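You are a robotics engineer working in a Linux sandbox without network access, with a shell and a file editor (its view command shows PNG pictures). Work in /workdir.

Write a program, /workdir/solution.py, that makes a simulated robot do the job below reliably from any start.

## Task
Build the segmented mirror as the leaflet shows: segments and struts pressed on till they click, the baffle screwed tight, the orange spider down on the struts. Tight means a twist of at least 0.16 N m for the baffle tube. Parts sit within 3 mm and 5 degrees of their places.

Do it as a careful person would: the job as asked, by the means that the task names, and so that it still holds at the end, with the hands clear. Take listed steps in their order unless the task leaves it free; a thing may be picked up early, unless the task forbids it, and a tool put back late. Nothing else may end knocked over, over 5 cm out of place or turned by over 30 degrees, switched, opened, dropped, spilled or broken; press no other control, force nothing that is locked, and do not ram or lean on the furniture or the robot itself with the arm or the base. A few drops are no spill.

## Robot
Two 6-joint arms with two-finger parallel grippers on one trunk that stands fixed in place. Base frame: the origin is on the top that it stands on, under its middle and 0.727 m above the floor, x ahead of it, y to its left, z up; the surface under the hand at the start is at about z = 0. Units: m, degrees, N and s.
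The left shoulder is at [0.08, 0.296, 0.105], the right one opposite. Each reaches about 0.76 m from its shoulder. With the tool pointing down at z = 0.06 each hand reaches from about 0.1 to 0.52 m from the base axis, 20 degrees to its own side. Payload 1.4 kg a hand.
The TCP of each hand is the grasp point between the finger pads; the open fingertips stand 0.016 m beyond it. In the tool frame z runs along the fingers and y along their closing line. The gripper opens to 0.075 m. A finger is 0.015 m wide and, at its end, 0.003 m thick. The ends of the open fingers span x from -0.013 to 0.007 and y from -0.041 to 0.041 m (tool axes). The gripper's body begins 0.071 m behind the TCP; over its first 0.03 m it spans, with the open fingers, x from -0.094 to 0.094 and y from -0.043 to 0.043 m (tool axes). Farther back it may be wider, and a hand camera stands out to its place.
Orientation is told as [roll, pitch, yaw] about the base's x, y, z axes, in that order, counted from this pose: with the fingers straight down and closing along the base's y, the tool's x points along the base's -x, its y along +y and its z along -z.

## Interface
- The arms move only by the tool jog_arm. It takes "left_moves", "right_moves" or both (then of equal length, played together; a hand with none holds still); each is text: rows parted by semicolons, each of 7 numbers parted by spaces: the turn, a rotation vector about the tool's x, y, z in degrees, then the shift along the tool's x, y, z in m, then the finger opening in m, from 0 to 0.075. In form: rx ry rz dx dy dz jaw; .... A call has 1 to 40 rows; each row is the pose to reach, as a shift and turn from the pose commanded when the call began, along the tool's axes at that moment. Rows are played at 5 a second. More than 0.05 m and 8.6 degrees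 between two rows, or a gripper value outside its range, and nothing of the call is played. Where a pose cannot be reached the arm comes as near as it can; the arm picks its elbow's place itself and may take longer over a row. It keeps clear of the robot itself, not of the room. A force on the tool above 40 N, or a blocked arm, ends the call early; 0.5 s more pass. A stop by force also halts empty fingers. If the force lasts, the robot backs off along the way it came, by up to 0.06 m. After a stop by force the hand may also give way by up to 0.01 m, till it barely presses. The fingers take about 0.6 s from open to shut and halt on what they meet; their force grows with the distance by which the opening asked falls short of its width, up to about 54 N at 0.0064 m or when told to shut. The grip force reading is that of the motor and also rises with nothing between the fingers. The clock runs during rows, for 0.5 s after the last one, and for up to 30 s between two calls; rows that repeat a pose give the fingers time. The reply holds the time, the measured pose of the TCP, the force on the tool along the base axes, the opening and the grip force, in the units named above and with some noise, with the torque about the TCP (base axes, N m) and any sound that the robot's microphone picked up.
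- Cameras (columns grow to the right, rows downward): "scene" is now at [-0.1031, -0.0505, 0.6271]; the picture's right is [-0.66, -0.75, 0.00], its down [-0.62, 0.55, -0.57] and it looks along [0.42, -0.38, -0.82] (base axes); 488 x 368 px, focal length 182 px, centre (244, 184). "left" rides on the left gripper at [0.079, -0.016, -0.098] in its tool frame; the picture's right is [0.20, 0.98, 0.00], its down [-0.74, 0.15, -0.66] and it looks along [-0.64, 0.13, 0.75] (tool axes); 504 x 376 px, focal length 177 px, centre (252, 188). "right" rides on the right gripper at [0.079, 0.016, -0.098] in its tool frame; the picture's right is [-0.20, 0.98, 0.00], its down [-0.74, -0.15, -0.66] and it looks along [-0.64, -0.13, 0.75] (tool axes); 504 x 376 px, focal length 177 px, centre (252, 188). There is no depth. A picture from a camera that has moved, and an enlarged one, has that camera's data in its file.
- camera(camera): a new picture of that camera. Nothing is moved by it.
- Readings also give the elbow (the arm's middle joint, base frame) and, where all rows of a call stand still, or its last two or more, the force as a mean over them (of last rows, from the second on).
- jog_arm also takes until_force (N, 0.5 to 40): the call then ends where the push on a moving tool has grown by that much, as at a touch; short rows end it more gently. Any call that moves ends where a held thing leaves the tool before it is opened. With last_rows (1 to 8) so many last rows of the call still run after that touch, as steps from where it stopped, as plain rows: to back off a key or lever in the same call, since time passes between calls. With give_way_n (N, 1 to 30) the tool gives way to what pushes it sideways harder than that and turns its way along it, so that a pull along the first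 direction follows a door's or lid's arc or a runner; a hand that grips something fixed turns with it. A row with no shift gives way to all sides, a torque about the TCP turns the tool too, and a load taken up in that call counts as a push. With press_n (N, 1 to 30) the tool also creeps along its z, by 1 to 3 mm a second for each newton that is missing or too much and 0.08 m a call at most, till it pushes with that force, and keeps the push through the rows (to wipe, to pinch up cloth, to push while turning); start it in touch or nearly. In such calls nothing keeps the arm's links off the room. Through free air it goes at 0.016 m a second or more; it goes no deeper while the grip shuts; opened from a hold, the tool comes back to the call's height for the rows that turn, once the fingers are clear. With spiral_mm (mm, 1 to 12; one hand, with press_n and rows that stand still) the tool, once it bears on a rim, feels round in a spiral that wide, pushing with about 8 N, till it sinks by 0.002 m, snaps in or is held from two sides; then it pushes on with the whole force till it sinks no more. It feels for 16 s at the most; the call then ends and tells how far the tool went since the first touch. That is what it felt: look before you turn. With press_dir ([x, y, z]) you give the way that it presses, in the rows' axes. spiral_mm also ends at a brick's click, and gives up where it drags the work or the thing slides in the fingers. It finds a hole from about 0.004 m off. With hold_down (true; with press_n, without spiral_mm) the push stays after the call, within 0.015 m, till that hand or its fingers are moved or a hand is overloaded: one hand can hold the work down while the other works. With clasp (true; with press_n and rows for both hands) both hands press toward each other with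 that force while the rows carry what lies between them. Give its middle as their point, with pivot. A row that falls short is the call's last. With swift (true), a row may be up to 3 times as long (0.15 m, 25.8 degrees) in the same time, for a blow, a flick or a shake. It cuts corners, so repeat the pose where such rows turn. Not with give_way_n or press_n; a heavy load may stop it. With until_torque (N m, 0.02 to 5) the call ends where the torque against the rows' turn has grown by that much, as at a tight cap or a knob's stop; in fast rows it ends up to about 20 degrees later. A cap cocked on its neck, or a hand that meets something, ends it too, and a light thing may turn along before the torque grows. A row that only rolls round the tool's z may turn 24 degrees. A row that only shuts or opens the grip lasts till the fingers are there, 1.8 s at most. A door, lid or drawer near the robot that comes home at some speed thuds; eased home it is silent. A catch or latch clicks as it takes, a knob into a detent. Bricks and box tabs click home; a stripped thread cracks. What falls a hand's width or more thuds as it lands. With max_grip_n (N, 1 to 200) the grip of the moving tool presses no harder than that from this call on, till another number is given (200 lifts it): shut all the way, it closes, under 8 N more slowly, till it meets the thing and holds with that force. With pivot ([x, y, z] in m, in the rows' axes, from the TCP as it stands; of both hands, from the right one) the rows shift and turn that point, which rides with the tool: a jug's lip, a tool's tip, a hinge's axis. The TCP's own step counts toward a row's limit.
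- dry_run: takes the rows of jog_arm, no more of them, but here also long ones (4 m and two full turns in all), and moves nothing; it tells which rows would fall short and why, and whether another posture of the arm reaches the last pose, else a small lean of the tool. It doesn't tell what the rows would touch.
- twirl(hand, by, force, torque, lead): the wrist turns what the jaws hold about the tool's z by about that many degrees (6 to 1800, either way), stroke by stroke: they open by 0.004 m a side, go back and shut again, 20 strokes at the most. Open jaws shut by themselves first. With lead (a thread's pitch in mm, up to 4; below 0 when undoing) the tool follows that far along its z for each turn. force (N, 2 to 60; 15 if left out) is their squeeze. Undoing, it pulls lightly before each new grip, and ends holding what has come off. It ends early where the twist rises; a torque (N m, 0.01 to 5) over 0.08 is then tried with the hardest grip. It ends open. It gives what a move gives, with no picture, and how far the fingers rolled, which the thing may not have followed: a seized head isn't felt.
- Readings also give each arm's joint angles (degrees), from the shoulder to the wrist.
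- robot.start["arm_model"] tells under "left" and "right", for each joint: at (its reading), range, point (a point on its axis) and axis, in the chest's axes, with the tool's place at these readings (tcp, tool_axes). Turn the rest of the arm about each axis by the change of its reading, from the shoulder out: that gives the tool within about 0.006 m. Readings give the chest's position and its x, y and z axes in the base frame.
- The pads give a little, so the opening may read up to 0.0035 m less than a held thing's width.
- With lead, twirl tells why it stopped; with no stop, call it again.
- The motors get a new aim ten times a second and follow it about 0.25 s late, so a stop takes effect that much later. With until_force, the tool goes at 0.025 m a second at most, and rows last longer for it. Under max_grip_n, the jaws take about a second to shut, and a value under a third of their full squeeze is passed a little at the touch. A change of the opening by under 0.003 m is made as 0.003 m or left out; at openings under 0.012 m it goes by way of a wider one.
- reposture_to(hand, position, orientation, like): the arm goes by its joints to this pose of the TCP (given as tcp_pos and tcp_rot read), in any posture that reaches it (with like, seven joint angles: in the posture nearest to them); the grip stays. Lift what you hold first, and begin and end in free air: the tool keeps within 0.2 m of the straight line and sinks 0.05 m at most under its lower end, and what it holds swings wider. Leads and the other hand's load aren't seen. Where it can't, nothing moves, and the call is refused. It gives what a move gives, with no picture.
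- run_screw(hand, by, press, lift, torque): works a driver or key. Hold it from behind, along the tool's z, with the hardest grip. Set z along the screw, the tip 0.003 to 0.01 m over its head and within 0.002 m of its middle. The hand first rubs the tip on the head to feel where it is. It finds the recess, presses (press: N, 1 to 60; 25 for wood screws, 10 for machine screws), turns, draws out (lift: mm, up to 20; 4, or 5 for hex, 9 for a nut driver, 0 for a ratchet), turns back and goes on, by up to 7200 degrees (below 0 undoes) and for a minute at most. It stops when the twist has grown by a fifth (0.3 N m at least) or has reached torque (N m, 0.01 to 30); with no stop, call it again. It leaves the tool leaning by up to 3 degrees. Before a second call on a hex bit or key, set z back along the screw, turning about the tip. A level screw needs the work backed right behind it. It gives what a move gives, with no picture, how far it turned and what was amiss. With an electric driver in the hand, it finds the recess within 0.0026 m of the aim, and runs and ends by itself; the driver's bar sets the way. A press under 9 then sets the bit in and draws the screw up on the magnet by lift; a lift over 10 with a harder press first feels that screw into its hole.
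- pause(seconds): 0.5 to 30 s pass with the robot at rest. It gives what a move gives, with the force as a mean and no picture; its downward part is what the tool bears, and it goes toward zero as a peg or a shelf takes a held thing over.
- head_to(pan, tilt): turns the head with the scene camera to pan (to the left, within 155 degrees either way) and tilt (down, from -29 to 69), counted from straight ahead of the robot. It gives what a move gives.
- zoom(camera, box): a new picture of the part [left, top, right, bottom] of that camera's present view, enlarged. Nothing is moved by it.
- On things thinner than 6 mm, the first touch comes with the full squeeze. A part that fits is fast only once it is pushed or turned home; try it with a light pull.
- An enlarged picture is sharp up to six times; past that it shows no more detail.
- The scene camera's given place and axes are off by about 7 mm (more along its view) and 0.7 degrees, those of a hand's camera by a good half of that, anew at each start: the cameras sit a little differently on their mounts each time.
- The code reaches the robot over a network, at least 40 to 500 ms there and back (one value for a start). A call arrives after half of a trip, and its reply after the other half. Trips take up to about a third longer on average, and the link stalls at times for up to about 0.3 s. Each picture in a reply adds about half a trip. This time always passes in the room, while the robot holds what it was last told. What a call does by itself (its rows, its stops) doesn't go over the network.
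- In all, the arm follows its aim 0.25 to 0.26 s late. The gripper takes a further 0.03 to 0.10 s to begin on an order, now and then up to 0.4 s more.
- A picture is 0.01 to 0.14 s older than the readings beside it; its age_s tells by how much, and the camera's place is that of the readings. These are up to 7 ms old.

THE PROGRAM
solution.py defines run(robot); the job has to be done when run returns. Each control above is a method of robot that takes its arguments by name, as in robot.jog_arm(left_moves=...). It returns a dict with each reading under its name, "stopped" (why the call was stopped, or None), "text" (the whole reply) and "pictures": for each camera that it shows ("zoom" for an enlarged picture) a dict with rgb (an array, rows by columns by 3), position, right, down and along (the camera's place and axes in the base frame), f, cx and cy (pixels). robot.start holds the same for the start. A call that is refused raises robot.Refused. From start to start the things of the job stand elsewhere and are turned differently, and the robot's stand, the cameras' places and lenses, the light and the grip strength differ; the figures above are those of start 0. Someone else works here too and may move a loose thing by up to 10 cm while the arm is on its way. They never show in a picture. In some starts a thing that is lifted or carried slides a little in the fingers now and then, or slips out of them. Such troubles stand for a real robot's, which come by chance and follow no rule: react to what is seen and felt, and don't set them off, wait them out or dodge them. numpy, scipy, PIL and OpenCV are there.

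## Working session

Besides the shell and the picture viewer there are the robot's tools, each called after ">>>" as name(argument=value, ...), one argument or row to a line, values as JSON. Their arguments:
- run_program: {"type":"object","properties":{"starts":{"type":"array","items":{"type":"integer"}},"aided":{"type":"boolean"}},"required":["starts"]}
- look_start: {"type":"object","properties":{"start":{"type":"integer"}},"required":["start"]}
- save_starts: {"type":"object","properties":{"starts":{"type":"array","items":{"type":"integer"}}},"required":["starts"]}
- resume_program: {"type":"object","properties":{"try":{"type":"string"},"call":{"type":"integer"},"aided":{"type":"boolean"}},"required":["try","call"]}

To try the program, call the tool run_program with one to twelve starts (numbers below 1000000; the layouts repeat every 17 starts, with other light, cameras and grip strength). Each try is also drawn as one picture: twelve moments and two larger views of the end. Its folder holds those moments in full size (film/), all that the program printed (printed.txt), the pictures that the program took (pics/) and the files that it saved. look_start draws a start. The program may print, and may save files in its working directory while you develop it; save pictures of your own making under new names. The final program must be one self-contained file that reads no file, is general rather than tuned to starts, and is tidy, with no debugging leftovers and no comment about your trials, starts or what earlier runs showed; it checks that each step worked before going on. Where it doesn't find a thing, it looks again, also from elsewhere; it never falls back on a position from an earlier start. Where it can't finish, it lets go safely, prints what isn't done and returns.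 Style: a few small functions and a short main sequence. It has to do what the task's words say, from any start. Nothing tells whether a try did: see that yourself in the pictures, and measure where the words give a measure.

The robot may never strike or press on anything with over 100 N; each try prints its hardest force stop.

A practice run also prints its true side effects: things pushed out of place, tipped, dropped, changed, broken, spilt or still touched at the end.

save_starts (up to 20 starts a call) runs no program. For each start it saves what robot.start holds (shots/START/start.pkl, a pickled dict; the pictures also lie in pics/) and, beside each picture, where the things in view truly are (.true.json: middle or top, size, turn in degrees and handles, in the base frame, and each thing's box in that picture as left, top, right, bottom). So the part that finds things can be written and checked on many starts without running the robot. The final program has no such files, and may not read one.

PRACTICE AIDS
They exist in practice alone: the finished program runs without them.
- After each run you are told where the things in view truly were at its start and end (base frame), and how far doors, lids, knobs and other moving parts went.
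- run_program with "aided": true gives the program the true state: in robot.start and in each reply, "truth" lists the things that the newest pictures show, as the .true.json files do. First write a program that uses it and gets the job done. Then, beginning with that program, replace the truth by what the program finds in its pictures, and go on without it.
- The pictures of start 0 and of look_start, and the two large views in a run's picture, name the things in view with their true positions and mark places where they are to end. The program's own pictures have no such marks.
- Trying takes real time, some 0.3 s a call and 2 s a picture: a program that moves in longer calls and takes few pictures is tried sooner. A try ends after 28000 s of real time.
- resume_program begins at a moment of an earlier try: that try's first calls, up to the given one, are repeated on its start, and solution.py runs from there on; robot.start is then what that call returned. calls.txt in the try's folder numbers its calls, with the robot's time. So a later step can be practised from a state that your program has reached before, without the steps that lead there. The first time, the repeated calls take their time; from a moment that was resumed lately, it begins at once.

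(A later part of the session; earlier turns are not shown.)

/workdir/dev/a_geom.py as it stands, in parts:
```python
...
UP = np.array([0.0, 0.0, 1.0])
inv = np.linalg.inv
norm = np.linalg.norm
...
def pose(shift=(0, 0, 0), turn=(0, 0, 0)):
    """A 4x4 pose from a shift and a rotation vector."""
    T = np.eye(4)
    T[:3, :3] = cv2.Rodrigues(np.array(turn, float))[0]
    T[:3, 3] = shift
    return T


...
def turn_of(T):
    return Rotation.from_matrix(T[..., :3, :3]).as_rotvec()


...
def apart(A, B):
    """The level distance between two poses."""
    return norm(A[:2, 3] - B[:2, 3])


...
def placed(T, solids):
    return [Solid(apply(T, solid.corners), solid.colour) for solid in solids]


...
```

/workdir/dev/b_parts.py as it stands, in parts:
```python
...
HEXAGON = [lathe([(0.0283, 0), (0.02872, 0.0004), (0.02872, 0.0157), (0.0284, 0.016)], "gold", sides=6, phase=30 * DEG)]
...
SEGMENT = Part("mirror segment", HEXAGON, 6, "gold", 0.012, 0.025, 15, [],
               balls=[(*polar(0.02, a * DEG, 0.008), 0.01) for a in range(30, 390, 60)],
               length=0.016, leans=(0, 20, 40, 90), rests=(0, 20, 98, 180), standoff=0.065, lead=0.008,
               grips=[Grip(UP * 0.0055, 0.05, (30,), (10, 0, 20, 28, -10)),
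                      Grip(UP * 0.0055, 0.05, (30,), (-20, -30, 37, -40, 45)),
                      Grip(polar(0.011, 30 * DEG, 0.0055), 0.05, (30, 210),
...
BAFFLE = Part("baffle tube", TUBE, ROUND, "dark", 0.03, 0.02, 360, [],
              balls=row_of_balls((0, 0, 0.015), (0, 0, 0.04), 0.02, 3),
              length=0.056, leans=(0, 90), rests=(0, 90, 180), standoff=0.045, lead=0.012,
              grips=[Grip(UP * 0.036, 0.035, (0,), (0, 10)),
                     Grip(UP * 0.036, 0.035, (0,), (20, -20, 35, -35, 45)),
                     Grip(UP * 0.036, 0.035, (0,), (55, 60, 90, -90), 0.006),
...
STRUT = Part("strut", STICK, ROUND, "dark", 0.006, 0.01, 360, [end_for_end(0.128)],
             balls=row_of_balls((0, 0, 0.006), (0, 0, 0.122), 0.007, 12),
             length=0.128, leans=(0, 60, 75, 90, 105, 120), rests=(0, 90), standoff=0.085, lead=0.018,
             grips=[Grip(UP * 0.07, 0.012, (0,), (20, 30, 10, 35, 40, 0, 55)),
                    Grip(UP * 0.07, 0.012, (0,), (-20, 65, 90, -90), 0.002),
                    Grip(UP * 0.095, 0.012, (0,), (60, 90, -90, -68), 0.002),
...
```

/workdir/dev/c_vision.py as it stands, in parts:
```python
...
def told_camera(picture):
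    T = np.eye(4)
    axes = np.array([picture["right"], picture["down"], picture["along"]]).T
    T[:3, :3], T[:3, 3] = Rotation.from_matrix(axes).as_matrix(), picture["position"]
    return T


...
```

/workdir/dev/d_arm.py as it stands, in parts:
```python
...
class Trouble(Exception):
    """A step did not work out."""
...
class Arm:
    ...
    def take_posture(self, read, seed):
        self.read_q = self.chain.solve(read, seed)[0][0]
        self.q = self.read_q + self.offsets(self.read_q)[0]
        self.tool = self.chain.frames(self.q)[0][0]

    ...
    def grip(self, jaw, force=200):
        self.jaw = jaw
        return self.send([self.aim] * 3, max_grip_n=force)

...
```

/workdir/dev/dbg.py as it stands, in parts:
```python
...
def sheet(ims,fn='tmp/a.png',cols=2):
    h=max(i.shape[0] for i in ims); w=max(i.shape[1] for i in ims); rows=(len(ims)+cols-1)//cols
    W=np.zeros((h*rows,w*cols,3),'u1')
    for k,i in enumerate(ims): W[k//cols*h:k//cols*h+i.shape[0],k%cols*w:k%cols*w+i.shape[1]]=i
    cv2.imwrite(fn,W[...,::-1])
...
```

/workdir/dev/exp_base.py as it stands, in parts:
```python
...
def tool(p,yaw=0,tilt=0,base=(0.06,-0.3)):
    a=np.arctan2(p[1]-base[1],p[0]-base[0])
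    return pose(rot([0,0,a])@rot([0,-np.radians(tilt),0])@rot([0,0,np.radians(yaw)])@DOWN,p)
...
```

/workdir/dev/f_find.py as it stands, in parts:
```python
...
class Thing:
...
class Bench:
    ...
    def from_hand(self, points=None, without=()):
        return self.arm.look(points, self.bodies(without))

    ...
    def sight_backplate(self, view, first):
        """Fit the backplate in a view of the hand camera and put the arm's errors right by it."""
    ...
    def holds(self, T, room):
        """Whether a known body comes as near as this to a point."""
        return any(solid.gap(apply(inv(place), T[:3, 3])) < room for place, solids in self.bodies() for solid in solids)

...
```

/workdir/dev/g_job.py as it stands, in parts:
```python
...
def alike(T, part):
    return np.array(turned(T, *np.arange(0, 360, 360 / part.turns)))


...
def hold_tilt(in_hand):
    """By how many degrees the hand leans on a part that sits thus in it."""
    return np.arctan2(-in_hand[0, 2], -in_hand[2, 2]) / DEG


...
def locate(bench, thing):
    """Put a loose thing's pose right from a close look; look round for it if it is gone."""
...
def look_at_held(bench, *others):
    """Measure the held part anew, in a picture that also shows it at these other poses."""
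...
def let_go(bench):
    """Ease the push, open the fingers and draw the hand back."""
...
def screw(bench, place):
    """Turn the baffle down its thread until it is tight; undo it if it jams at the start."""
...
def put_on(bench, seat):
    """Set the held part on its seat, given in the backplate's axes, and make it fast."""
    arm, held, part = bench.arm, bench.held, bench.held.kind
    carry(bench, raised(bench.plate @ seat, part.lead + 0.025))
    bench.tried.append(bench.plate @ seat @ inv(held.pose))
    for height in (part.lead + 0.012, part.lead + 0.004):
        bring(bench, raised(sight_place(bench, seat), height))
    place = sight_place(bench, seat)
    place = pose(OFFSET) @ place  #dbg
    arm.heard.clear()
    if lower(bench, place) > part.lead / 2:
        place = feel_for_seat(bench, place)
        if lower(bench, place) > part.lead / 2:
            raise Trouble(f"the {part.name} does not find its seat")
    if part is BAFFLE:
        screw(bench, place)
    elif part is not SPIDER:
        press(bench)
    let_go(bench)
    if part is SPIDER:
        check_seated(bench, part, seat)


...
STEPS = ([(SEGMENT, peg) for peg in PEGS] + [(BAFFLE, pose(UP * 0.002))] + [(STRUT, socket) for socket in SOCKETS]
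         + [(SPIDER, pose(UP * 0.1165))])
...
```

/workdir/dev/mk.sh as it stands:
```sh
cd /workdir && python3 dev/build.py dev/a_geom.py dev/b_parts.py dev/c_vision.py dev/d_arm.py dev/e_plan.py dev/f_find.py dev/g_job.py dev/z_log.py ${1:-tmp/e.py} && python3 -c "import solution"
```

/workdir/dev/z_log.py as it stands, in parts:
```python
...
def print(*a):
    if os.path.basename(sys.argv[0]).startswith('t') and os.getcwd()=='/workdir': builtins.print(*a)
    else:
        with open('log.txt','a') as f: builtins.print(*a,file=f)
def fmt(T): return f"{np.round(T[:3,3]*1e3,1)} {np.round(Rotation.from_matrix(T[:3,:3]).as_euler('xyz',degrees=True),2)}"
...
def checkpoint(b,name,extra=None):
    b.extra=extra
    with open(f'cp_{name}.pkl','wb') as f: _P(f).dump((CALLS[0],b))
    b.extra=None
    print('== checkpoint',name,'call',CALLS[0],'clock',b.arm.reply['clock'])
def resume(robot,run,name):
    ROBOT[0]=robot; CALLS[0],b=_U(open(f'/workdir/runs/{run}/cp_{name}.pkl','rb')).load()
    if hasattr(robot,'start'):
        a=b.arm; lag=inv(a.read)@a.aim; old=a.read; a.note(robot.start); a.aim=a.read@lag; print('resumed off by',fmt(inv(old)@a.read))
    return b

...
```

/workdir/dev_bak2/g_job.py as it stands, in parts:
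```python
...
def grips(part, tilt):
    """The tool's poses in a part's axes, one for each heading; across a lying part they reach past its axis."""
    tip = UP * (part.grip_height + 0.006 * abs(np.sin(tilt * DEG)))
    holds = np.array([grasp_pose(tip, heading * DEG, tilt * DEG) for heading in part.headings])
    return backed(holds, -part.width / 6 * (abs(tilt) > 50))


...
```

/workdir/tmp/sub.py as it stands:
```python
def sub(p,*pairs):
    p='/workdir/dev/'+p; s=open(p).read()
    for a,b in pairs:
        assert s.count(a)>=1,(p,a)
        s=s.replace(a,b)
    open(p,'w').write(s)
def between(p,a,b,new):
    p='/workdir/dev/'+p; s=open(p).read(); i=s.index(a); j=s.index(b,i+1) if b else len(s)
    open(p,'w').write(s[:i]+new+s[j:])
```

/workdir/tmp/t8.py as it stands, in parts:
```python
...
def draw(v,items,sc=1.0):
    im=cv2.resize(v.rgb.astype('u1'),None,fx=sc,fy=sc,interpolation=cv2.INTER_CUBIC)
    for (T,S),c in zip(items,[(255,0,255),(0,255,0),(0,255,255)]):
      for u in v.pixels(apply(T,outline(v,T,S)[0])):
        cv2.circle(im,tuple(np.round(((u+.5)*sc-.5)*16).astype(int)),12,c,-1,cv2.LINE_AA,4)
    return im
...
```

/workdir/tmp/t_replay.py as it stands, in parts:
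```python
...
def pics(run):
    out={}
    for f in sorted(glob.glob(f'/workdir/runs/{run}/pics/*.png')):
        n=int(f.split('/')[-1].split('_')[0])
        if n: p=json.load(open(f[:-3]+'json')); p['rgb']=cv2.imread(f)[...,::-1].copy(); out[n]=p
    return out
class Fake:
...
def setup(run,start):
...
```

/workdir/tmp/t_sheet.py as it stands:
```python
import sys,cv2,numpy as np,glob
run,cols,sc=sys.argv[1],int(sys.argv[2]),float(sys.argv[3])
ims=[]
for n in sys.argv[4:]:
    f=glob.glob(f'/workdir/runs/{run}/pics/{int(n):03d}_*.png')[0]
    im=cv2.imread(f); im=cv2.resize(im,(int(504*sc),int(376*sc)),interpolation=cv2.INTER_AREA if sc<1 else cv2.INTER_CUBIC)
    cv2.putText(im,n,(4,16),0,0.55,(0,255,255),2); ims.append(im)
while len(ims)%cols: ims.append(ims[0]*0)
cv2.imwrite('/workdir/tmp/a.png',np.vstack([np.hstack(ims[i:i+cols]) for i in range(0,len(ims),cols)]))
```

```bash
cd /workdir && grep -v "fallen\|      lower\|      press\|      plate" runs/057_start502/log.txt | cut -c1-200 | head -120; ls -la --time-style=full-iso runs/057_start502/ | cut -c24-; ls runs | tail -4
```

```text
   . 1152.0 tool [257.4 365.3 168. ] [  0.09  -9.43 -47.77] F [ 0.4 -0.2  0.1] w 0.0217 0.1 ['taken']
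resumed off by [ 0.3 -0.5 -0. ] [-0.02  0.02 -0.04]
  choose strut [307.5 395.7   9.4] [179.72  87.25  55.25] tilt 55 score -0.54
    locate [ 3.1  0.8 -0.5] [-0.22 -2.75 -0.01] 0.92 109.9999999883753 0.67
    ends 2.2817886 0.7558224
    locate [-1.5 -1.2  0.4] [-0.25  0.   -0.  ] 0.96 118.99999997567126 0.67
    ends 2.5182772 0.85167736
    held 0 [-0.6 -0.4 -0.3] [-0.   -0.    0.09] 0.79 20.830947839712238 [16, 16, 14, 13] 
    held 1 [-0.1 -0.2  0. ] [-0.01 -0.    0.04] 0.66 16.968063675531102 [11, 11, 10, 9] 
    held 1 [ 0.1 -0.2 -0.1] [-0.09  0.    0.16] 0.70 17.353434178136634 [12, 12, 11, 9] 
    held 1 [ 0.1 -0.  -0.1] [-0.04  0.    0.07] 0.73 18.251957035319286 [13, 13, 12, 4] 
   . 1216.2 tool [293.  209.9 111.7] [  0.48 -59.93 -62.1 ] F [-3.2  0.3  2.3] w 0.0106 51.0 ['the left tool went since the first touch: [0.0006, 0.0009, -0.0176]', 'stopped in row 3 (left hand): it s
      spiral [ 7.9 -3.1  1.4] [-0.18 -4.66 -1.66] ['chest axes: [[1.0, 0.0, 0.0], [0.0, 1.0, 0.0], [0.0, 0.0, 1.0]]', 'head pan, tilt: [5.7, 56.3]', 'stopped in row 3 (left hand): it sank and bears ag
the strut did not click; trying again
    held 3 [-0.4  0.  -0.7] [-0.17  8.02  0.31] 0.84 19.025590923712798 [8, 11, 9, 13] SLID
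    held 1 [ 0. -0. -0.] [ 0. -0. -0.] 0.87 20.89254831011665 [16, 18, 16, 14] 
    held 0 [ 0. -0. -0.] [ 0.02 -0.   -0.03] 0.85 20.501416103305576 [17, 17, 15, 14] 
the strut did not click; trying again
  put_down [304.6  63.8   0. ] [  0.   0. -59.]
    held 0 [ 0.8  0.2 -0.4] [-0.19  0.01  0.33] 0.88 23.970107052284554 [21, 21, 19, 16] 
== checkpoint seek1 call 719 clock 1324.8
  choose strut [307.8  60.1   5.9] [75.41 90.    0.  ] tilt 90 score -6.77
    locate [-0.7 -0.6  0.8] [-0.07  0.    0.  ] 0.98 121.99999998359473 0.75
    ends 2.0241854 0.6286287
    locate [-0.2  0.8 -0. ] [-0.22  0.    0.  ] 0.99 125.99999998340763 0.71
    ends 1.5512065 0.83969206
    held 1 [0.5 0.1 0.2] [-0.01  0.01  0.57] 0.89 18.33522712870547 [15, 16, 15, 12] 
  put_down [240.3 292.1   5.8] [-90.  75. -33.]
    held 0 [ 0.2 -0.2 -0.2] [ 0.01  0.01 -0.13] 0.92 19.68086129593425 [18, 18, 16, 13] 
== checkpoint seek2 call 758 clock 1429.2
  choose strut [237.5 290.4   3.9] [-57.4  90.    0. ] tilt 65 score -3.55
    locate [ 0.   0.7 -1.7] [ 0.1  0.  -0. ] 0.92 118.99999998329822 0.72
    ends 1.3070419 0.73521185
    locate [-0.2 -0.3  0.1] [0.37 0.   0.  ] 0.9 113.99999998517755 0.69
    ends 2.171183 0.713287
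   . 1475.7 tool [274.9 361.4  20.7] [-16.04  23.99  50.1 ] F [0.2 1.4 2.6] w 0.0256 0.0 ["stopped in row 6 (left hand): the force on the tool changed by as much as was asked; the commanded pose now l
the hand was stopped on its way to the strut; trying again
  choose strut [236.4 289.3   4.1] [-56.93  90.     0.  ] tilt 90 score -6.63
    locate [-0.5  0.1  1.6] [-0.01  0.    0.  ] 0.94 115.99999998573321 0.63
    ends 0.91066813 1.120896
    locate [-0.5 -0.1  0. ] [-0.27  0.    0.  ] 0.94 119.99999998733897 0.56
    ends 1.6960915 0.607278
    held 1 [-0.2 -0.2 -0.2] [ 0.01  0.   -0.02] 0.92 22.017037143949505 [20, 20, 18, 16] 
  put_down [239.7 317.2   5.8] [-65.  90.   0.]
    held 1 [ 0.  -0.1 -0.2] [-0.    0.   -0.13] 0.91 21.70417586255602 [20, 20, 18, 16] 
== checkpoint seek3 call 798 clock 1540.6
  choose strut [239.  317.    4.2] [-65.36  90.     0.  ] tilt 65 score -3.52
    locate [-4.1  1.3 -2.5] [ 0.03  0.   -0.  ] 0.95 124.999999978572 0.79
    ends 1.1332631 0.95833594
    locate [ 1.1 -0.4  0.5] [0.16 0.   0.  ] 0.9 112.9999999850223 0.71
    ends 2.2622054 0.9511719
   . 1590.6 tool [264.8 387.1  19.5] [-15.86  25.1   58.58] F [-2.3 -1.3  1.2] w 0.0158 0.0 ['stopped in row 1 (left hand): the force on the tool passed its limit at 40 N (the readings are from after 
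the strut is not in the fingers; trying again
  put_down [304.3 388.9   0. ] [  0.   0. -10.]
    held 2 [ 3.2 -0.6  0.8] [ 0.1 -0.  -0. ] 0.84 22.19495063848929 [8, 11, 16, 15] SLID
== checkpoint seek4 call 832 clock 1637.7
  choose strut [312.  388.1  -0.8] [0. 0. 0.] tilt 20 score 1.6
    locate [-1.3 -0.8  1.9] [0.   0.   2.35] 0.94 99.99999998064924 0.86
    ends 2.6067655 1.4240308
the strut lies the other way round; trying again
  choose strut [310.7 387.3 129.1] [180.     0.     2.35] tilt 120 score -8.13
    locate [2.9 1.1 4.5] [ 0.6  -1.96 -0.01] 0.89 71.99999999152305 0.8
    ends 1.2068758 1.1380436
    locate [-1.1  0.5 -3.8] [ 0.05  0.21 -0.  ] 0.88 66.99999999049479 0.66
    ends 1.3724763 1.2331064
the strut lies the other way round; trying again
  choose strut [308.7 387.    0.6] [0.   0.   2.36] tilt 20 score 1.55
    locate [ 3.3  0.2 -0.2] [0.  0.  1.4] 0.91 94.99999998347543 0.81
    ends 3.416742 1.0059662
    locate [ 0.  -0.1  0.1] [0.   0.   3.39] 0.91 98.99999998380115 0.83
    ends 3.4392402 0.6795104
    held 1 [ 0.3 -0.3 -0.5] [ 0.17  0.02 -0.05] 0.88 21.920642447350637 [19, 19, 17, 15] 
    held 1 [ 0.1 -0.1 -0.1] [0.   0.01 0.02] 0.77 18.00792894994693 [14, 14, 12, 11] 
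    held 1 [-0.1 -0.1  0.1] [-0.12  0.01  0.06] 0.77 18.170477354981532 [14, 14, 13, 11] 
    held 1 [ 0.1 -0.1 -0. ] [-0.22  0.01  0.09] 0.77 18.064054097569183 [14, 14, 12, 11] 
   . 1761.3 tool [294.8 203.3 115.1] [ -0.03 -19.59 -29.85] F [-1.9  1.4 12.4] w 0.0106 50.8 ['heard: snap']
  choose spider [212.9 -74.1   0.1] [-0.25 -0.07 48.08] tilt 20 score 1.58
    locate [-3.9  2.   5.7] [0.26 0.07 0.14] 0.84 174.99999995085108 0.99
    locate [0.5 0.4 0.1] [ 0.    0.   -0.06] 0.85 199.9999999520613 0.99
    held 0 [ 0.3 -0.4 -0.5] [ 0.88 -0.05  0.03] 0.97 239.9999999553554 [232, 231, 207, 175] 
#### drop spider [268.4 166.5 160.7] [ 0.09  0.17 79.84]
   . 1803.3 tool [264.4 168.7 188.2] [  0.93 -20.05 -25.43] F [0.8 0.1 0.8] w 0.0694 0.1 ['heard: thud']
      LOST at [268.2 167.2 162.1] [-0.19  0.24 79.84] 0.0694
== checkpoint seek5 call 917 clock 1823.0
#### truth [([0.281, 0.161, 0.016], -126.0, 3)]
#### found [257.7 181.   19.8] [ 0.    0.   84.19] spider
== checkpoint d10 call 917 clock 1823.0
  choose spider [266.6 172.2   4.3] [ 0.   0.  84.5] tilt 40 score 0.79
    locate [-1.6  0.1  1.1] [ 0.    0.   -0.32] 0.66 194.99999996341444 0.81
    locate [-0.1  0.4 -0.4] [ 0.    0.   -0.08] 0.67 191.9999999631512 0.76
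    held 3 [-0.8 -0.3  0.9] [ 0.33  2.87 -0.36] 0.67 204.99999996035842 [31, 50, 41, 107] SLID
    held 1 [ 0.1  0.1 -0.3] [-0.14  0.11 -0.19] 0.69 163.99999996621796 [105, 113, 102, 92] 
    held 1 [ 0.1  0.  -0.1] [-0.23  0.09  0.06] 0.68 161.9999999642181 [108, 110, 99, 89] 
    held 1 [-0.  -0.1 -0.3] [-0.11  0.15  0.11] 0.68 161.99999996598734 [108, 110, 99, 89] 
    seated spider [-0.1  0.8  1.4] [ 0.04 -0.25 -0.01] 0.76 208.99999995580612
== checkpoint 11 call 956 clock 1924.7

ent     4096 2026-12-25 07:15:59.100592941 +0000 .
ent     4096 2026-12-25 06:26:48.800485110 +0000 ..
ent    18936 1970-01-01 00:00:00.000000000 +0000 calls.txt
ent  2322237 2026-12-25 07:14:51.968590487 +0000 cp_11.pkl
ent  4063370 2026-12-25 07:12:29.732585289 +0000 cp_d10.pkl
ent  4066538 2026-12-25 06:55:19.444547633 +0000 cp_seek1.pkl
ent  4066541 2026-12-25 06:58:09.340553842 +0000 cp_seek2.pkl
ent  4066702 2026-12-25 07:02:05.932562489 +0000 cp_seek3.pkl
ent  4066934 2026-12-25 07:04:50.260568496 +0000 cp_seek4.pkl
ent  4063157 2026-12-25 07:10:00.788579845 +0000 cp_seek5.pkl
ent     4096 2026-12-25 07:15:59.052592939 +0000 film
ent  1452744 1970-01-01 00:00:00.000000000 +0000 film.png
ent 33332859 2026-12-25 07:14:51.988590488 +0000 log.pkl
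ent    18382 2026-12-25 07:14:51.968590487 +0000 log.txt
ent     4096 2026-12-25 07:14:51.469835217 +0000 pics
ent        0 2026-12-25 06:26:49.320485129 +0000 printed.txt
ent    84822 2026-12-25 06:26:48.805269717 +0000 solution.py
055_start503
055_start504
055_start505
057_start502
```

```bash
cd /workdir && grep -n "lower\|press" runs/057_start502/log.txt | sed -n 1,62p | cut -c1-110 | awk 'NR%2==0'; ls runs/055_start501/pics | grep png | sed -n 26,100p | sed 's/.png//' | tr '\n' ' '
```

```text
16:      lower [-0.6 -0.3 18.4] lag -0.2 [1.5 1.2 0.9]
18:      lower [-0.2 -0.9 16.6] lag 2.0 [0.1 0.9 5.7]
20:      lower [ 0.4 -2.5 16.3] lag 5.5 [-2.6  1.7  8.9]
24:      lower [ 0.8 -1.1  0.8] lag 3.2 [-2.2  4.7 10.8]
26:      lower [ 1.2 -2.2  0.2] lag 6.3 [-3.3  4.1 10.9]
28:      press [-4.5  7.3 14.3] []
30:      press [-7.8 13.9 21.7] []
32:      press [-12.   20.3  26.5] []
41:      lower [-0.7  0.6 17.8] lag -0.2 [-0.1 -1.9  1.6]
43:      lower [ 0.5  0.1 15.2] lag 1.1 [ 0.  -0.8  1.8]
45:      lower [ 0.5  0.1 10.5] lag 0.4 [-0.8 -0.4  1.9]
47:      lower [0.4 0.2 7.2] lag 1.2 [ 0.7 -1.3  1. ]
49:      lower [ 0.2 -0.4  4.2] lag 2.1 [1.5 0.9 2.6]
51:      lower [ 0.5 -0.1  1. ] lag 2.9 [-1.5  2.1  4.3]
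53:      lower [2.6 1.  0.5] lag 6.2 [-3.3 -0.8  8.3]
55:      press [-3.7 -1.2 10.7] []
57:      press [-7.9 -2.1 13.8] []
59:      press [-11.5  -2.2  16.8] []
61:      press [-18.4  -2.7  21.4] []
63:      press [-26.8  -3.7  26.6] []
68:      lower [-0.8  0.4  6.2] lag 0.7 [0.4 0.2 0.9]
70:      lower [ 0.2 -0.3  2.2] lag 0.7 [-0.3  0.4  1.6]
72:      lower [ 1.5 -1.3 -0.2] lag 2.2 [-3.9  2.1  6.4]
74:      lower [ 2.2 -1.6 -0.3] lag 5.8 [ 1.1 -0.6  3.9]
97:      lower [0.1 0.1 7.4] lag 1.5 [-0.7 -0.4  2.2]
99:      lower [-0.2 -0.   3.6] lag 1.7 [ 0.5 -0.6  2.2]
101:      lower [-0.4 -0.6 -0.7] lag 1.4 [-0.8  1.5  0.3]
103:      lower [-0.2 -0.9 -2.1] lag 3.6 [2.3 1.9 9.9]
133:      lower [0.9 0.2 8.4] lag 0.7 [-0.4 -0.2  0. ]
135:      lower [-0.3  0.   4.5] lag 0.8 [-0.1  0.   1.8]
137:      lower [-0.9 -0.4  0.9] lag 1.0 [0.5 1.4 1. ]
039_zoom 040_right 042_zoom 044_zoom 045_zoom 046_zoom 047_zoom 050_scene 051_zoom 052_zoom 053_zoom 054_right 055_zoom 056_zoom 059_scene 060_zoom 063_zoom 070_zoom 076_zoom 079_zoom 084_zoom 092_zoom 110_zoom 113_zoom 119_zoom 122_zoom 127_zoom 134_zoom 152_zoom 155_zoom 160_zoom 162_zoom 169_zoom 180_zoom 197_zoom 202_zoom 208_zoom 214_zoom 216_zoom 222_zoom 226_zoom 240_zoom 246_zoom 251_zoom 266_zoom 269_zoom 279_zoom 297_zoom 300_zoom 302_right 304_right 307_right 310_zoom 313_zoom 320_zoom 322_zoom 325_zoom 328_zoom 344_zoom 348_zoom 354_zoom 356_zoom 363_zoom 371_zoom 387_zoom 390_zoom 395_zoom 398_zoom 401_zoom 409_zoom 461_zoom 464_zoom 469_zoom 471_zoom 479_zoom 
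```

```bash
cd /workdir && python3 tmp/t_sheet.py 055_start501 5 0.65 197 202 208 214 216 222 226 240 246 251 266 269 279 297 300 302 310 320 322 328; sed -n 180,295p runs/055_start501/calls.txt | awk '{printf "%s:%s:%s ", $1,$2,substr($4,1,1)}'
```

```text
180:313.1:j 181:314.8:j 182:317.0:j 183:317.4:z 184:321.5:j 185:321.9:z 186:324.3:j 187:325.6:j 188:326.9:j 189:328.2:j 190:328.7:z 191:331.1:j 192:332.4:j 193:333.7:j 194:334.1:z 195:335.9:j 196:337.0:j 197:338.1:j 198:355.3:j 199:356.4:j 200:357.5:j 201:358.6:j 202:359.7:j 203:360.8:j 204:361.9:j 205:363.9:j 206:367.8:j 207:368.2:z 208:370.6:j 209:372.0:j 210:373.3:j 211:374.8:j 212:375.1:z 213:377.8:j 214:379.1:j 215:380.5:j 216:381.8:j 217:382.2:z 218:384.1:j 219:385.2:j 220:386.3:j 221:387.4:j 222:388.5:j 223:405.7:j 224:406.8:j 225:407.9:j 226:409.1:j 227:410.2:j 228:411.3:j 229:413.3:j 230:417.1:j 231:417.5:z 232:420.4:j 233:421.7:j 234:422.1:z 235:424.4:j 236:425.8:j 237:427.1:j 238:428.4:j 239:429.8:j 240:431.1:j 241:432.4:j 242:433.8:j 243:434.2:z 244:436.1:j 245:437.1:j 246:438.2:j 247:439.4:j 248:440.5:j 249:441.6:j 250:442.8:j 251:443.9:j 252:445.1:j 253:446.3:j 254:447.4:j 255:448.5:j 256:449.8:j 257:451.5:j 258:454.0:j 259:459.9:j 260:460.3:z 261:462.6:j 262:463.9:j 263:464.3:z 264:467.1:j 265:467.5:c 266:471.6:j 267:472.0:c 268:476.1:j 269:476.5:c 270:490.5:j 271:493.5:j 272:493.9:z 273:496.9:j 274:498.2:j 275:498.6:z 276:501.5:j 277:502.9:j 278:504.2:j 279:505.9:j 280:508.1:j 281:508.5:z 282:512.2:j 283:512.6:z 284:515.1:j 285:516.4:j 286:516.8:z 287:519.2:j 288:520.5:j 289:521.0:z 290:522.8:j 291:523.9:j 292:525.0:j 293:526.1:j 294:527.2:j 295:528.3:j 
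```

View /workdir/tmp/a.png

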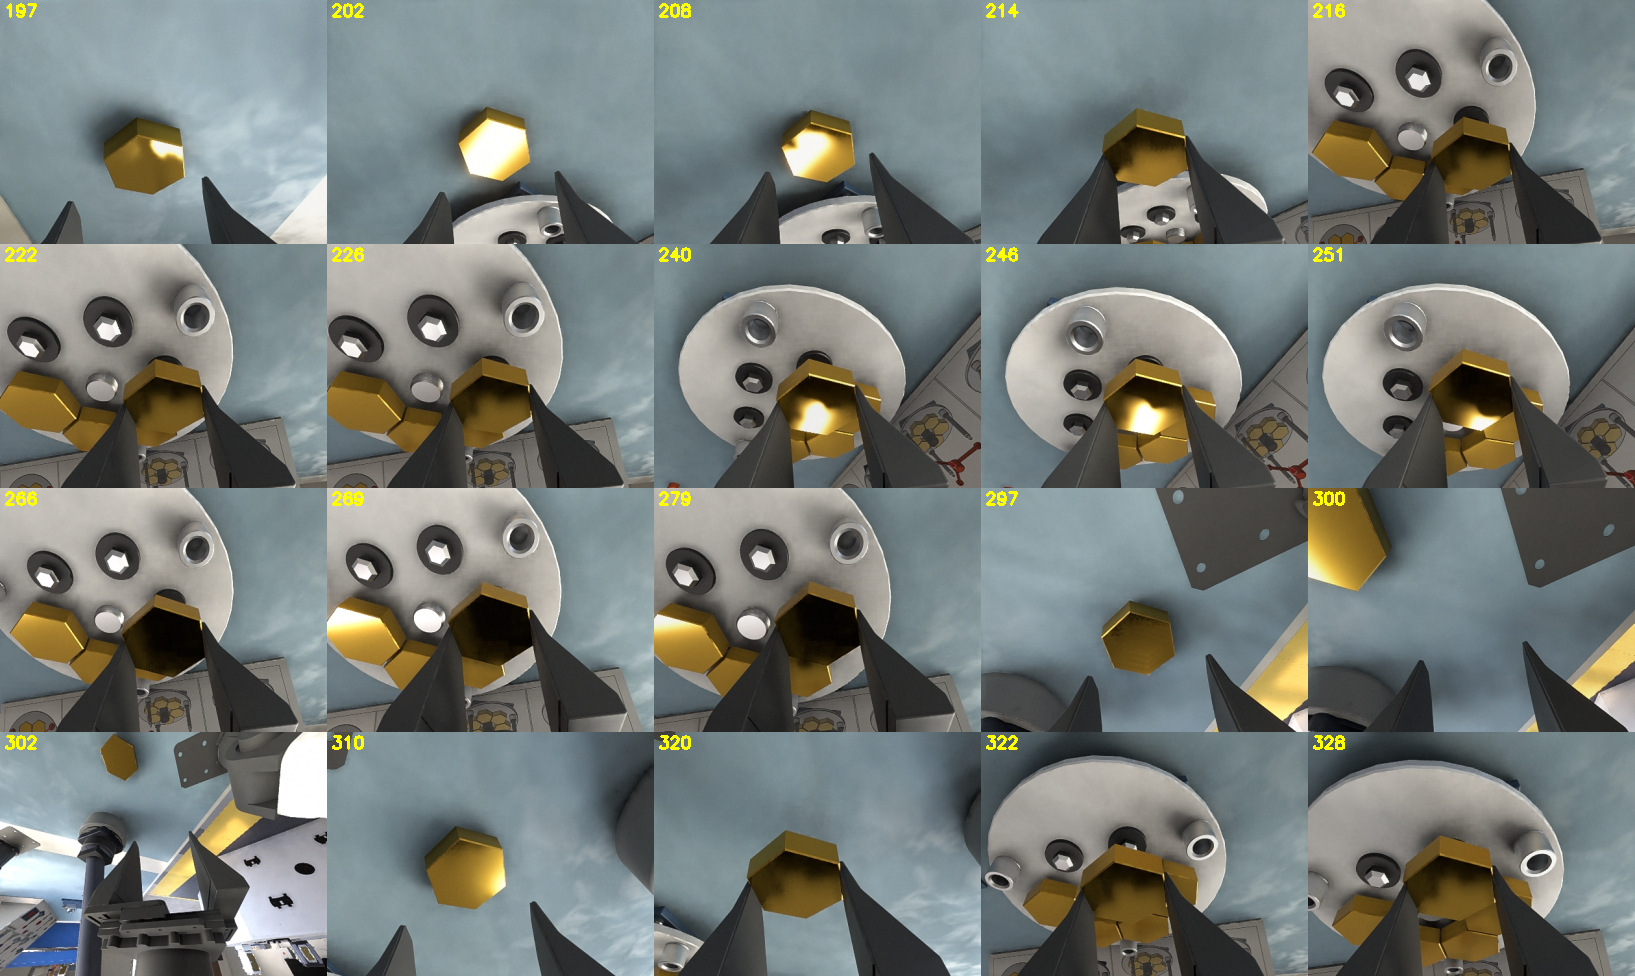

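>>> save_starts(
  starts=[501],
)

```text
shots/501: start.pkl, pics/000_scene.true.json, pics/000_right.true.json, pics/000_left.true.json
```

```bash
cd /workdir && cat > tmp/t_501.py <<'EOF'
import sys; sys.path.insert(0,'/workdir/tmp')
from t_replay import *
sys.path.insert(0,'/workdir/dev'); import dbg,os
if not os.path.exists('runs/055_start501/cp_0.pkl'):
    b,P,Q=setup('055_start501',501); os.chdir('runs/055_start501'); checkpoint(b,0); os.chdir('/workdir')
b=resume(Fake(),'055_start501',0); P=pics('055_start501'); arm=b.arm
Q=[]; solution.photograph=lambda *a,**k:P[Q.pop(0)]
def go(n): arm.take_posture(told_camera(P[n])@inv(arm.told_mount),arm.read_q); Q.append(n)
for part,seat in STEPS[:3]: b.built+=placed(seat,part.solids)
part,seat=STEPS[3]; arm.width=0.064; go(202); b.grip=SEGMENT.grips[0]
thing=min((t for t in b.loose if t.kind is SEGMENT),key=lambda t:apart(t.pose,arm.tool@pose(UP*0.08)))
b.loose=[thing]; locate(b,thing); go(208); locate(b,thing); print(fmt(thing.pose))
hold=min((h for t in b.grip.tilts for h in holds(part,b.grip,t).reshape(-1,4,4)),key=lambda h:norm(turn_of(inv(thing.pose@h)@arm.tool)))
print(fmt(inv(thing.pose@hold)@arm.tool),hold_tilt(inv(hold)))
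b.loose=[]; b.held=Thing(part,inv(hold)); arm.width=0.049; go(214); look_at_held(b); ims=[]
for n in (216,222,226,240,246,251,266,269,279):
    go(n); s=min(alike(seat,part),key=lambda S:norm(turn_of(inv(b.plate@S)@arm.tool@b.held.pose)))
    try: v=look_at_held(b)
    except Trouble as e: print(e); go(n); v=b.from_hand()
    pl=sight_backplate(b,v,arm.tool@b.held.pose,part); print(n,'vs place',fmt(inv(pl@s)@arm.tool@b.held.pose))
    ims.append(dbg.draw(v,[(arm.tool@b.held.pose,HEXAGON),(pl,b.built)],1.5)[100:480,150:650])
dbg.sheet(ims,'tmp/a.png',3)
EOF
sleep 5; python3 tmp/t_501.py 2>&1 | tail -36 | cut -c1-150
```

```text
    baffle tube 0.46 [ 20.3 248.4   0. ] [0.01 0.04 0.79] 0.11 10.999999998992594 0.2
    baffle tube 0.51 [ 38.6 232.4   0.1] [-0.02 -0.4  -0.24] 0.18 23.99999999733943 0.28
    baffle tube 0.35 [148.7  27.3   0. ] [0.04 0.14 2.51] 0.14 13.999999998751102 0.34
    baffle tube 0.98 [ 200.2 -415.3   -0. ] [-0.02 -0.04 -0.92] 1.0 41.99999999219696 0.75
    locate [1.2 1.1 0.8] [ 0.17  0.14 -0.14] 0.89 104.99999999517009 0.92
    locate [-0.2  0.2  0.3] [-0.    0.   -0.02] 0.9 106.9999999952407 0.92
[ 174.4 -202.5    1.2] [ 0.    0.   34.13]
[ -0.1  -0.2 -31.7] [-0.2   0.1  -0.03] 10.000000000000004
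    held 0 [ 1.4  0.6 -0.3] [ 0.04  0.01 -0.08] 0.93 112.99999999548642 [101, 99, 90, 75] 
    held 0 [0.1 0.1 0. ] [-0.14 -0.   -0.07] 0.85 84.99999999619645 [72, 72, 65, 62] 
      plate [0.2 0.5 0.5] [ 0.26 -0.15 -0.22] 0.94 408.9999999081317
216 vs place [ 0.8 -0.2 30.3] [ 0.21 -0.15 -0.03]
    held 1 [ 0. -0.  0.] [-0.03 -0.02  0.03] 0.91 85.99999999618392 [76, 78, 70, 59] 
      plate [-0.1  0.9  0.8] [ 0.22 -0.19 -0.19] 0.93 400.9999999064399
222 vs place [ 0.6 -0.9 19.4] [ 0.09 -0.42 -0.06]
    held 1 [ 0.1  0.  -0.2] [ 0.14 -0.02 -0.06] 0.91 86.9999999961902 [77, 79, 71, 63] 
      plate [-1.   1.1 -2. ] [ 0.37  0.25 -0.25] 0.94 390.9999999113941
226 vs place [ 1.4 -1.6 15.7] [-0.76 -0.75  0.09]
    held 1 [-0.1 -0.  -0. ] [ 0.05 -0.02 -0.14] 0.84 63.99999999712104 [52, 54, 49, 52] 
      plate [ 0.5 -0.2  0.4] [ 0.03 -0.28 -0.17] 0.94 354.9999999223414
240 vs place [ 0.8  1.8 29.5] [ 0.6  -0.37  1.56]
    held 0 [ 0.   0.1 -0.4] [ 0.21 -0.04 -0.23] 0.70 63.999999992655795 [45, 45, 40, 45] 
      plate [1.2 1.1 0.8] [ 0.02 -0.33  0.03] 0.92 348.9999999335531
246 vs place [ 0.5 -1.1 20.1] [-0.15 -0.28 -0.17]
    held 3 [-0.2 -0.1  0.4] [-0.39 -7.28  0.41] 0.97 97.9999999959675 [45, 43, 39, 76] SLID
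      plate [ 0.2  1.4 -1.7] [0.12 0.08 0.06] 0.91 326.99999994189034
251 vs place [ 2.9  1.7 14.6] [-0.78 -3.7  -0.8 ]
    held 3 [ 0.1 -0.   0.1] [-0.13 -5.79  0.14] 0.90 94.99999999594023 [62, 60, 50, 69] SLID
      plate [0.7 1.5 0.8] [ 0.24 -0.15  0.09] 0.97 416.9999999024603
266 vs place [-1.7 -1.8 32.7] [-5.23 -7.59 -0.02]
    held 1 [-0.1 -0.   0. ] [-0.11  0.02 -0.09] 0.89 88.99999999619615 [79, 79, 71, 66] 
      plate [-0.4  1.4  1.3] [0.23 0.1  0.14] 0.96 405.99999992046185
269 vs place [ 1.6 -1.1 19.7] [-0.14 -0.38 -0.03]
    held 1 [ 0.  -0.  -0.1] [ 0.21  0.03 -0.01] 0.95 95.99999999609746 [91, 91, 82, 73] 
      plate [-0.4  1.   1.7] [0.21 0.01 0.04] 0.94 391.99999994011563
279 vs place [ 0.4  0.1 11.8] [-0.07 -0.03  0.09]
```

View /workdir/tmp/a.png

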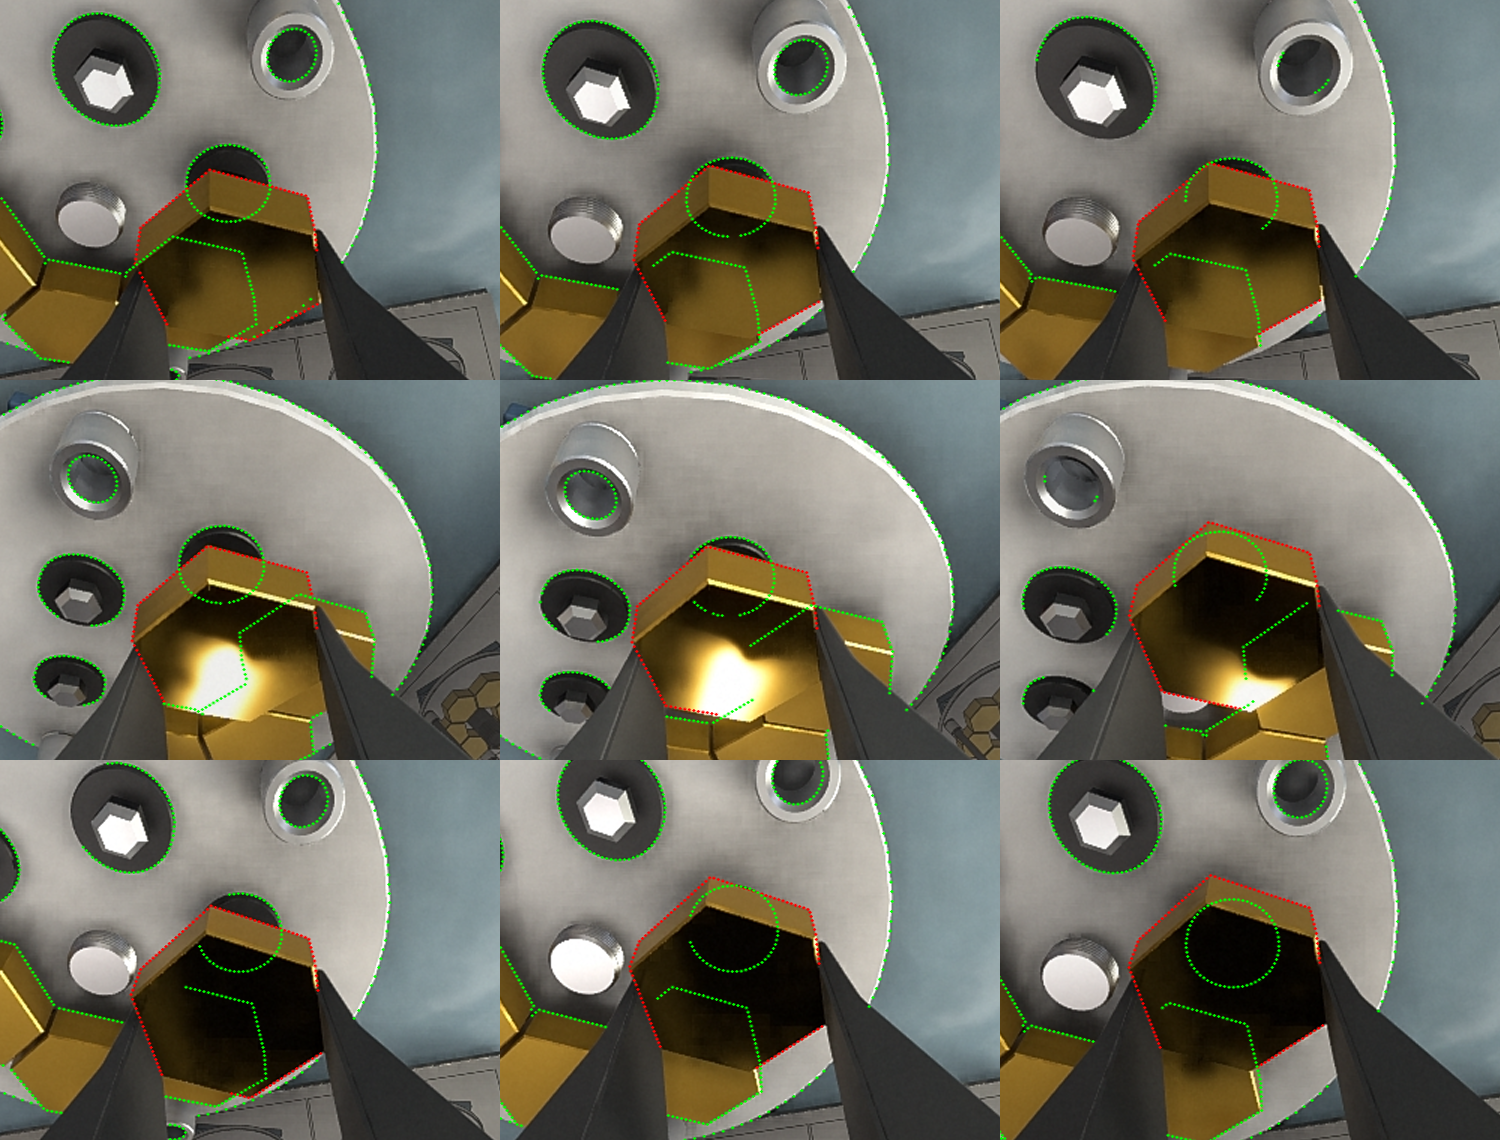

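```bash
cd /workdir && cat > tmp/t_low.py <<'EOF'
import glob,re,collections,numpy as np
first=collections.defaultdict(list); wander=collections.defaultdict(list); sp=collections.Counter()
for f in sorted(glob.glob('/workdir/runs/04[5679]*/log.txt')+glob.glob('/workdir/runs/05[23]*/log.txt')):
    part=None; seq=[]; prev=''
    for l in open(f):
        m=re.match(r'\s+choose (\w+)',l)
        if m: part=m.group(1)
        if 'spiral [' in l: sp[part]+=1
        m=re.match(r'\s+lower \[(.*?)\]',l)
        if m:
            o=np.array(m.group(1).split(),float)
            if prev.startswith('      plate'): seq=[]; first[part].append(o); wander[part].append(seq)
            if seq is not None: seq.append(o)
        elif 'put_down' in l or 'spiral [' in l: seq=None
        prev=l
for p in first:
    a=np.array(first[p]); r=np.hypot(a[:,0],a[:,1]); print(p,len(a),'z pct',np.percentile(a[:,2],[1,10,50,90,97,99]).round(1),'lateral',np.percentile(r,[50,90,99]).round(1),'spirals',sp[p])
    for k in range(1,7):
        w=np.array([s[k] for s in wander[p] if len(s)>k]); print('   step',k,'z',np.median(w[:,2]),'lateral',np.percentile(np.hypot(w[:,0],w[:,1]),[50,90,99]).round(1))
EOF
python3 tmp/t_low.py; grep -h "trying again" runs/04[5679]*/log.txt runs/05[23]*/log.txt | sort | uniq -c
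```

```text
mirror 209 z pct [ 8.5  9.4 10.4 11.3 11.8 12.3] lateral [0.7 1.3 2.1] spirals 1
   step 1 z 8.7 lateral [0.5 1.  1.6]
   step 2 z 6.8 lateral [0.5 0.8 1.3]
   step 3 z 4.9 lateral [0.5 0.9 1.3]
   step 4 z 2.9 lateral [0.5 0.8 1.2]
   step 5 z 1.3 lateral [0.4 0.8 1.2]
   step 6 z 0.8 lateral [0.5 0.9 1.2]
baffle 33 z pct [12.8 13.6 14.4 15.3 15.7 15.7] lateral [0.6 1.6 1.8] spirals 0
   step 1 z 12.6 lateral [0.5 1.  1.4]
   step 2 z 10.6 lateral [0.4 0.9 1.1]
   step 3 z 8.7 lateral [0.4 0.7 1.1]
   step 4 z 6.8 lateral [0.5 0.8 1.4]
   step 5 z 4.8 lateral [0.6 0.8 1. ]
   step 6 z 2.9 lateral [0.5 0.9 1.2]
strut 99 z pct [18.2 19.4 20.2 21.3 21.7 21.7] lateral [0.8 1.4 1.9] spirals 4
   step 1 z 18.5 lateral [0.7 1.1 1.7]
   step 2 z 16.7 lateral [0.6 1.  1.4]
   step 3 z 14.7 lateral [0.7 1.2 1.6]
   step 4 z 12.7 lateral [0.8 1.3 1.6]
   step 5 z 10.8 lateral [0.6 1.2 1.6]
   step 6 z 8.6 lateral [0.7 1.2 1.6]
spider 33 z pct [14.6 15.1 16.2 17.3 17.6 18.6] lateral [0.6 1.7 1.8] spirals 0
   step 1 z 14.1 lateral [0.5 1.1 1.5]
   step 2 z 11.9 lateral [0.5 0.8 1. ]
   step 3 z 9.9 lateral [0.4 0.8 1.1]
   step 4 z 8.0 lateral [0.4 0.7 1.3]
   step 5 z 6.1 lateral [0.4 0.7 1.1]
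   step 6 z 3.9 lateral [0.4 0.8 1. ]
      1 a move was refused; trying again
     16 no mirror segment can be gripped; trying again
      8 the arm was stopped on its way; trying again
     19 the hand was stopped on its way to the mirror segment; trying again
      5 the mirror segment is not in the fingers; trying again
      2 the mirror segment lies the other way round; trying again
      6 the mirror segment was not where it had been; trying again
```

```bash
cd /workdir && cat > tmp/p_h.py <<'EOF'
from sub import sub
sub('g_job.py',
("for height in (part.lead + 0.012, part.lead + 0.004):","for height in (0.028, 0.022):"),
('''    if part is BAFFLE:
        screw(bench, place)
''','''    if part is STRUT and hold_tilt(held.pose) > 45:
        let_go(bench)
        bench.loose.append(Thing(part, place))
        raise Trouble("the strut has to be gripped from higher up to be pressed")
    if part is BAFFLE:
        screw(bench, place)
'''))
EOF
cd tmp && python3 p_h.py && cd .. && (echo "RESUME=('055_start502',9)"; echo "CASES=[(9,'no',0)]"; cat tmp/e_drop2.py) > tmp/e2.py && sh dev/mk.sh tmp/e2.py
```

```text
(no output)
```

>>> resume_program(
  try="055_start502",
  call=612,
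  aided=true,
)

```text
start 502: the program ran to its end; ended at 1300 s after 80 calls; force stops 0; side effects: none; picture: runs/059_start502/film.png
truly, at the start (base frame, m): secondary mirror spider middle [0.213, -0.093, 0.014], turned -162.0 degrees; mirror segment middle [0.323, 0.426, 0.008], turned 120.0 degrees; mirror segment middle [0.151, 0.229, 0.008], turned -150.0 degrees; mirror segment middle [0.437, 0.366, 0.008], turned 22.0 degrees; mirror segment middle [0.271, 0.293, 0.008], turned 23.0 degrees; mirror segment middle [0.498, 0.628, 0.008], turned 65.0 degrees; baffle tube middle [0.058, 0.142, 0.028], turned -129.0 degrees; carbon strut middle [0.237, 0.124, 0.069], turned -135.0 degrees; carbon strut middle [0.202, 0.088, 0.069], turned -135.0 degrees; carbon strut middle [0.166, 0.053, 0.069], turned -135.0 degrees; leaflet middle [0.569, 0.097, 0.133], turned -127.0 degrees
truly, at the end (base frame, m): secondary mirror spider middle [0.213, -0.093, 0.014], turned -162.0 degrees; mirror segment middle [0.345, 0.19, 0.04], turned 45.0 degrees; mirror segment middle [0.419, 0.263, 0.04], turned -74.0 degrees; mirror segment middle [0.395, 0.176, 0.04], turned -15.0 degrees; mirror segment middle [0.368, 0.277, 0.04], turned 105.0 degrees; mirror segment middle [0.432, 0.213, 0.04], turned 45.0 degrees; mirror segment middle [0.332, 0.24, 0.04], turned -75.0 degrees; baffle tube middle [0.382, 0.226, 0.056], turned -89.0 degrees; carbon strut middle [0.445, 0.163, 0.094], turned -105.0 degrees; carbon strut middle [0.405, 0.313, 0.094], turned -75.0 degrees; carbon strut middle [0.295, 0.203, 0.094], turned 77.0 degrees; leaflet middle [0.569, 0.097, 0.133], turned -127.0 degrees; computer board middle [-0.093, -0.122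, 0.02], turned -140.0 degrees
```

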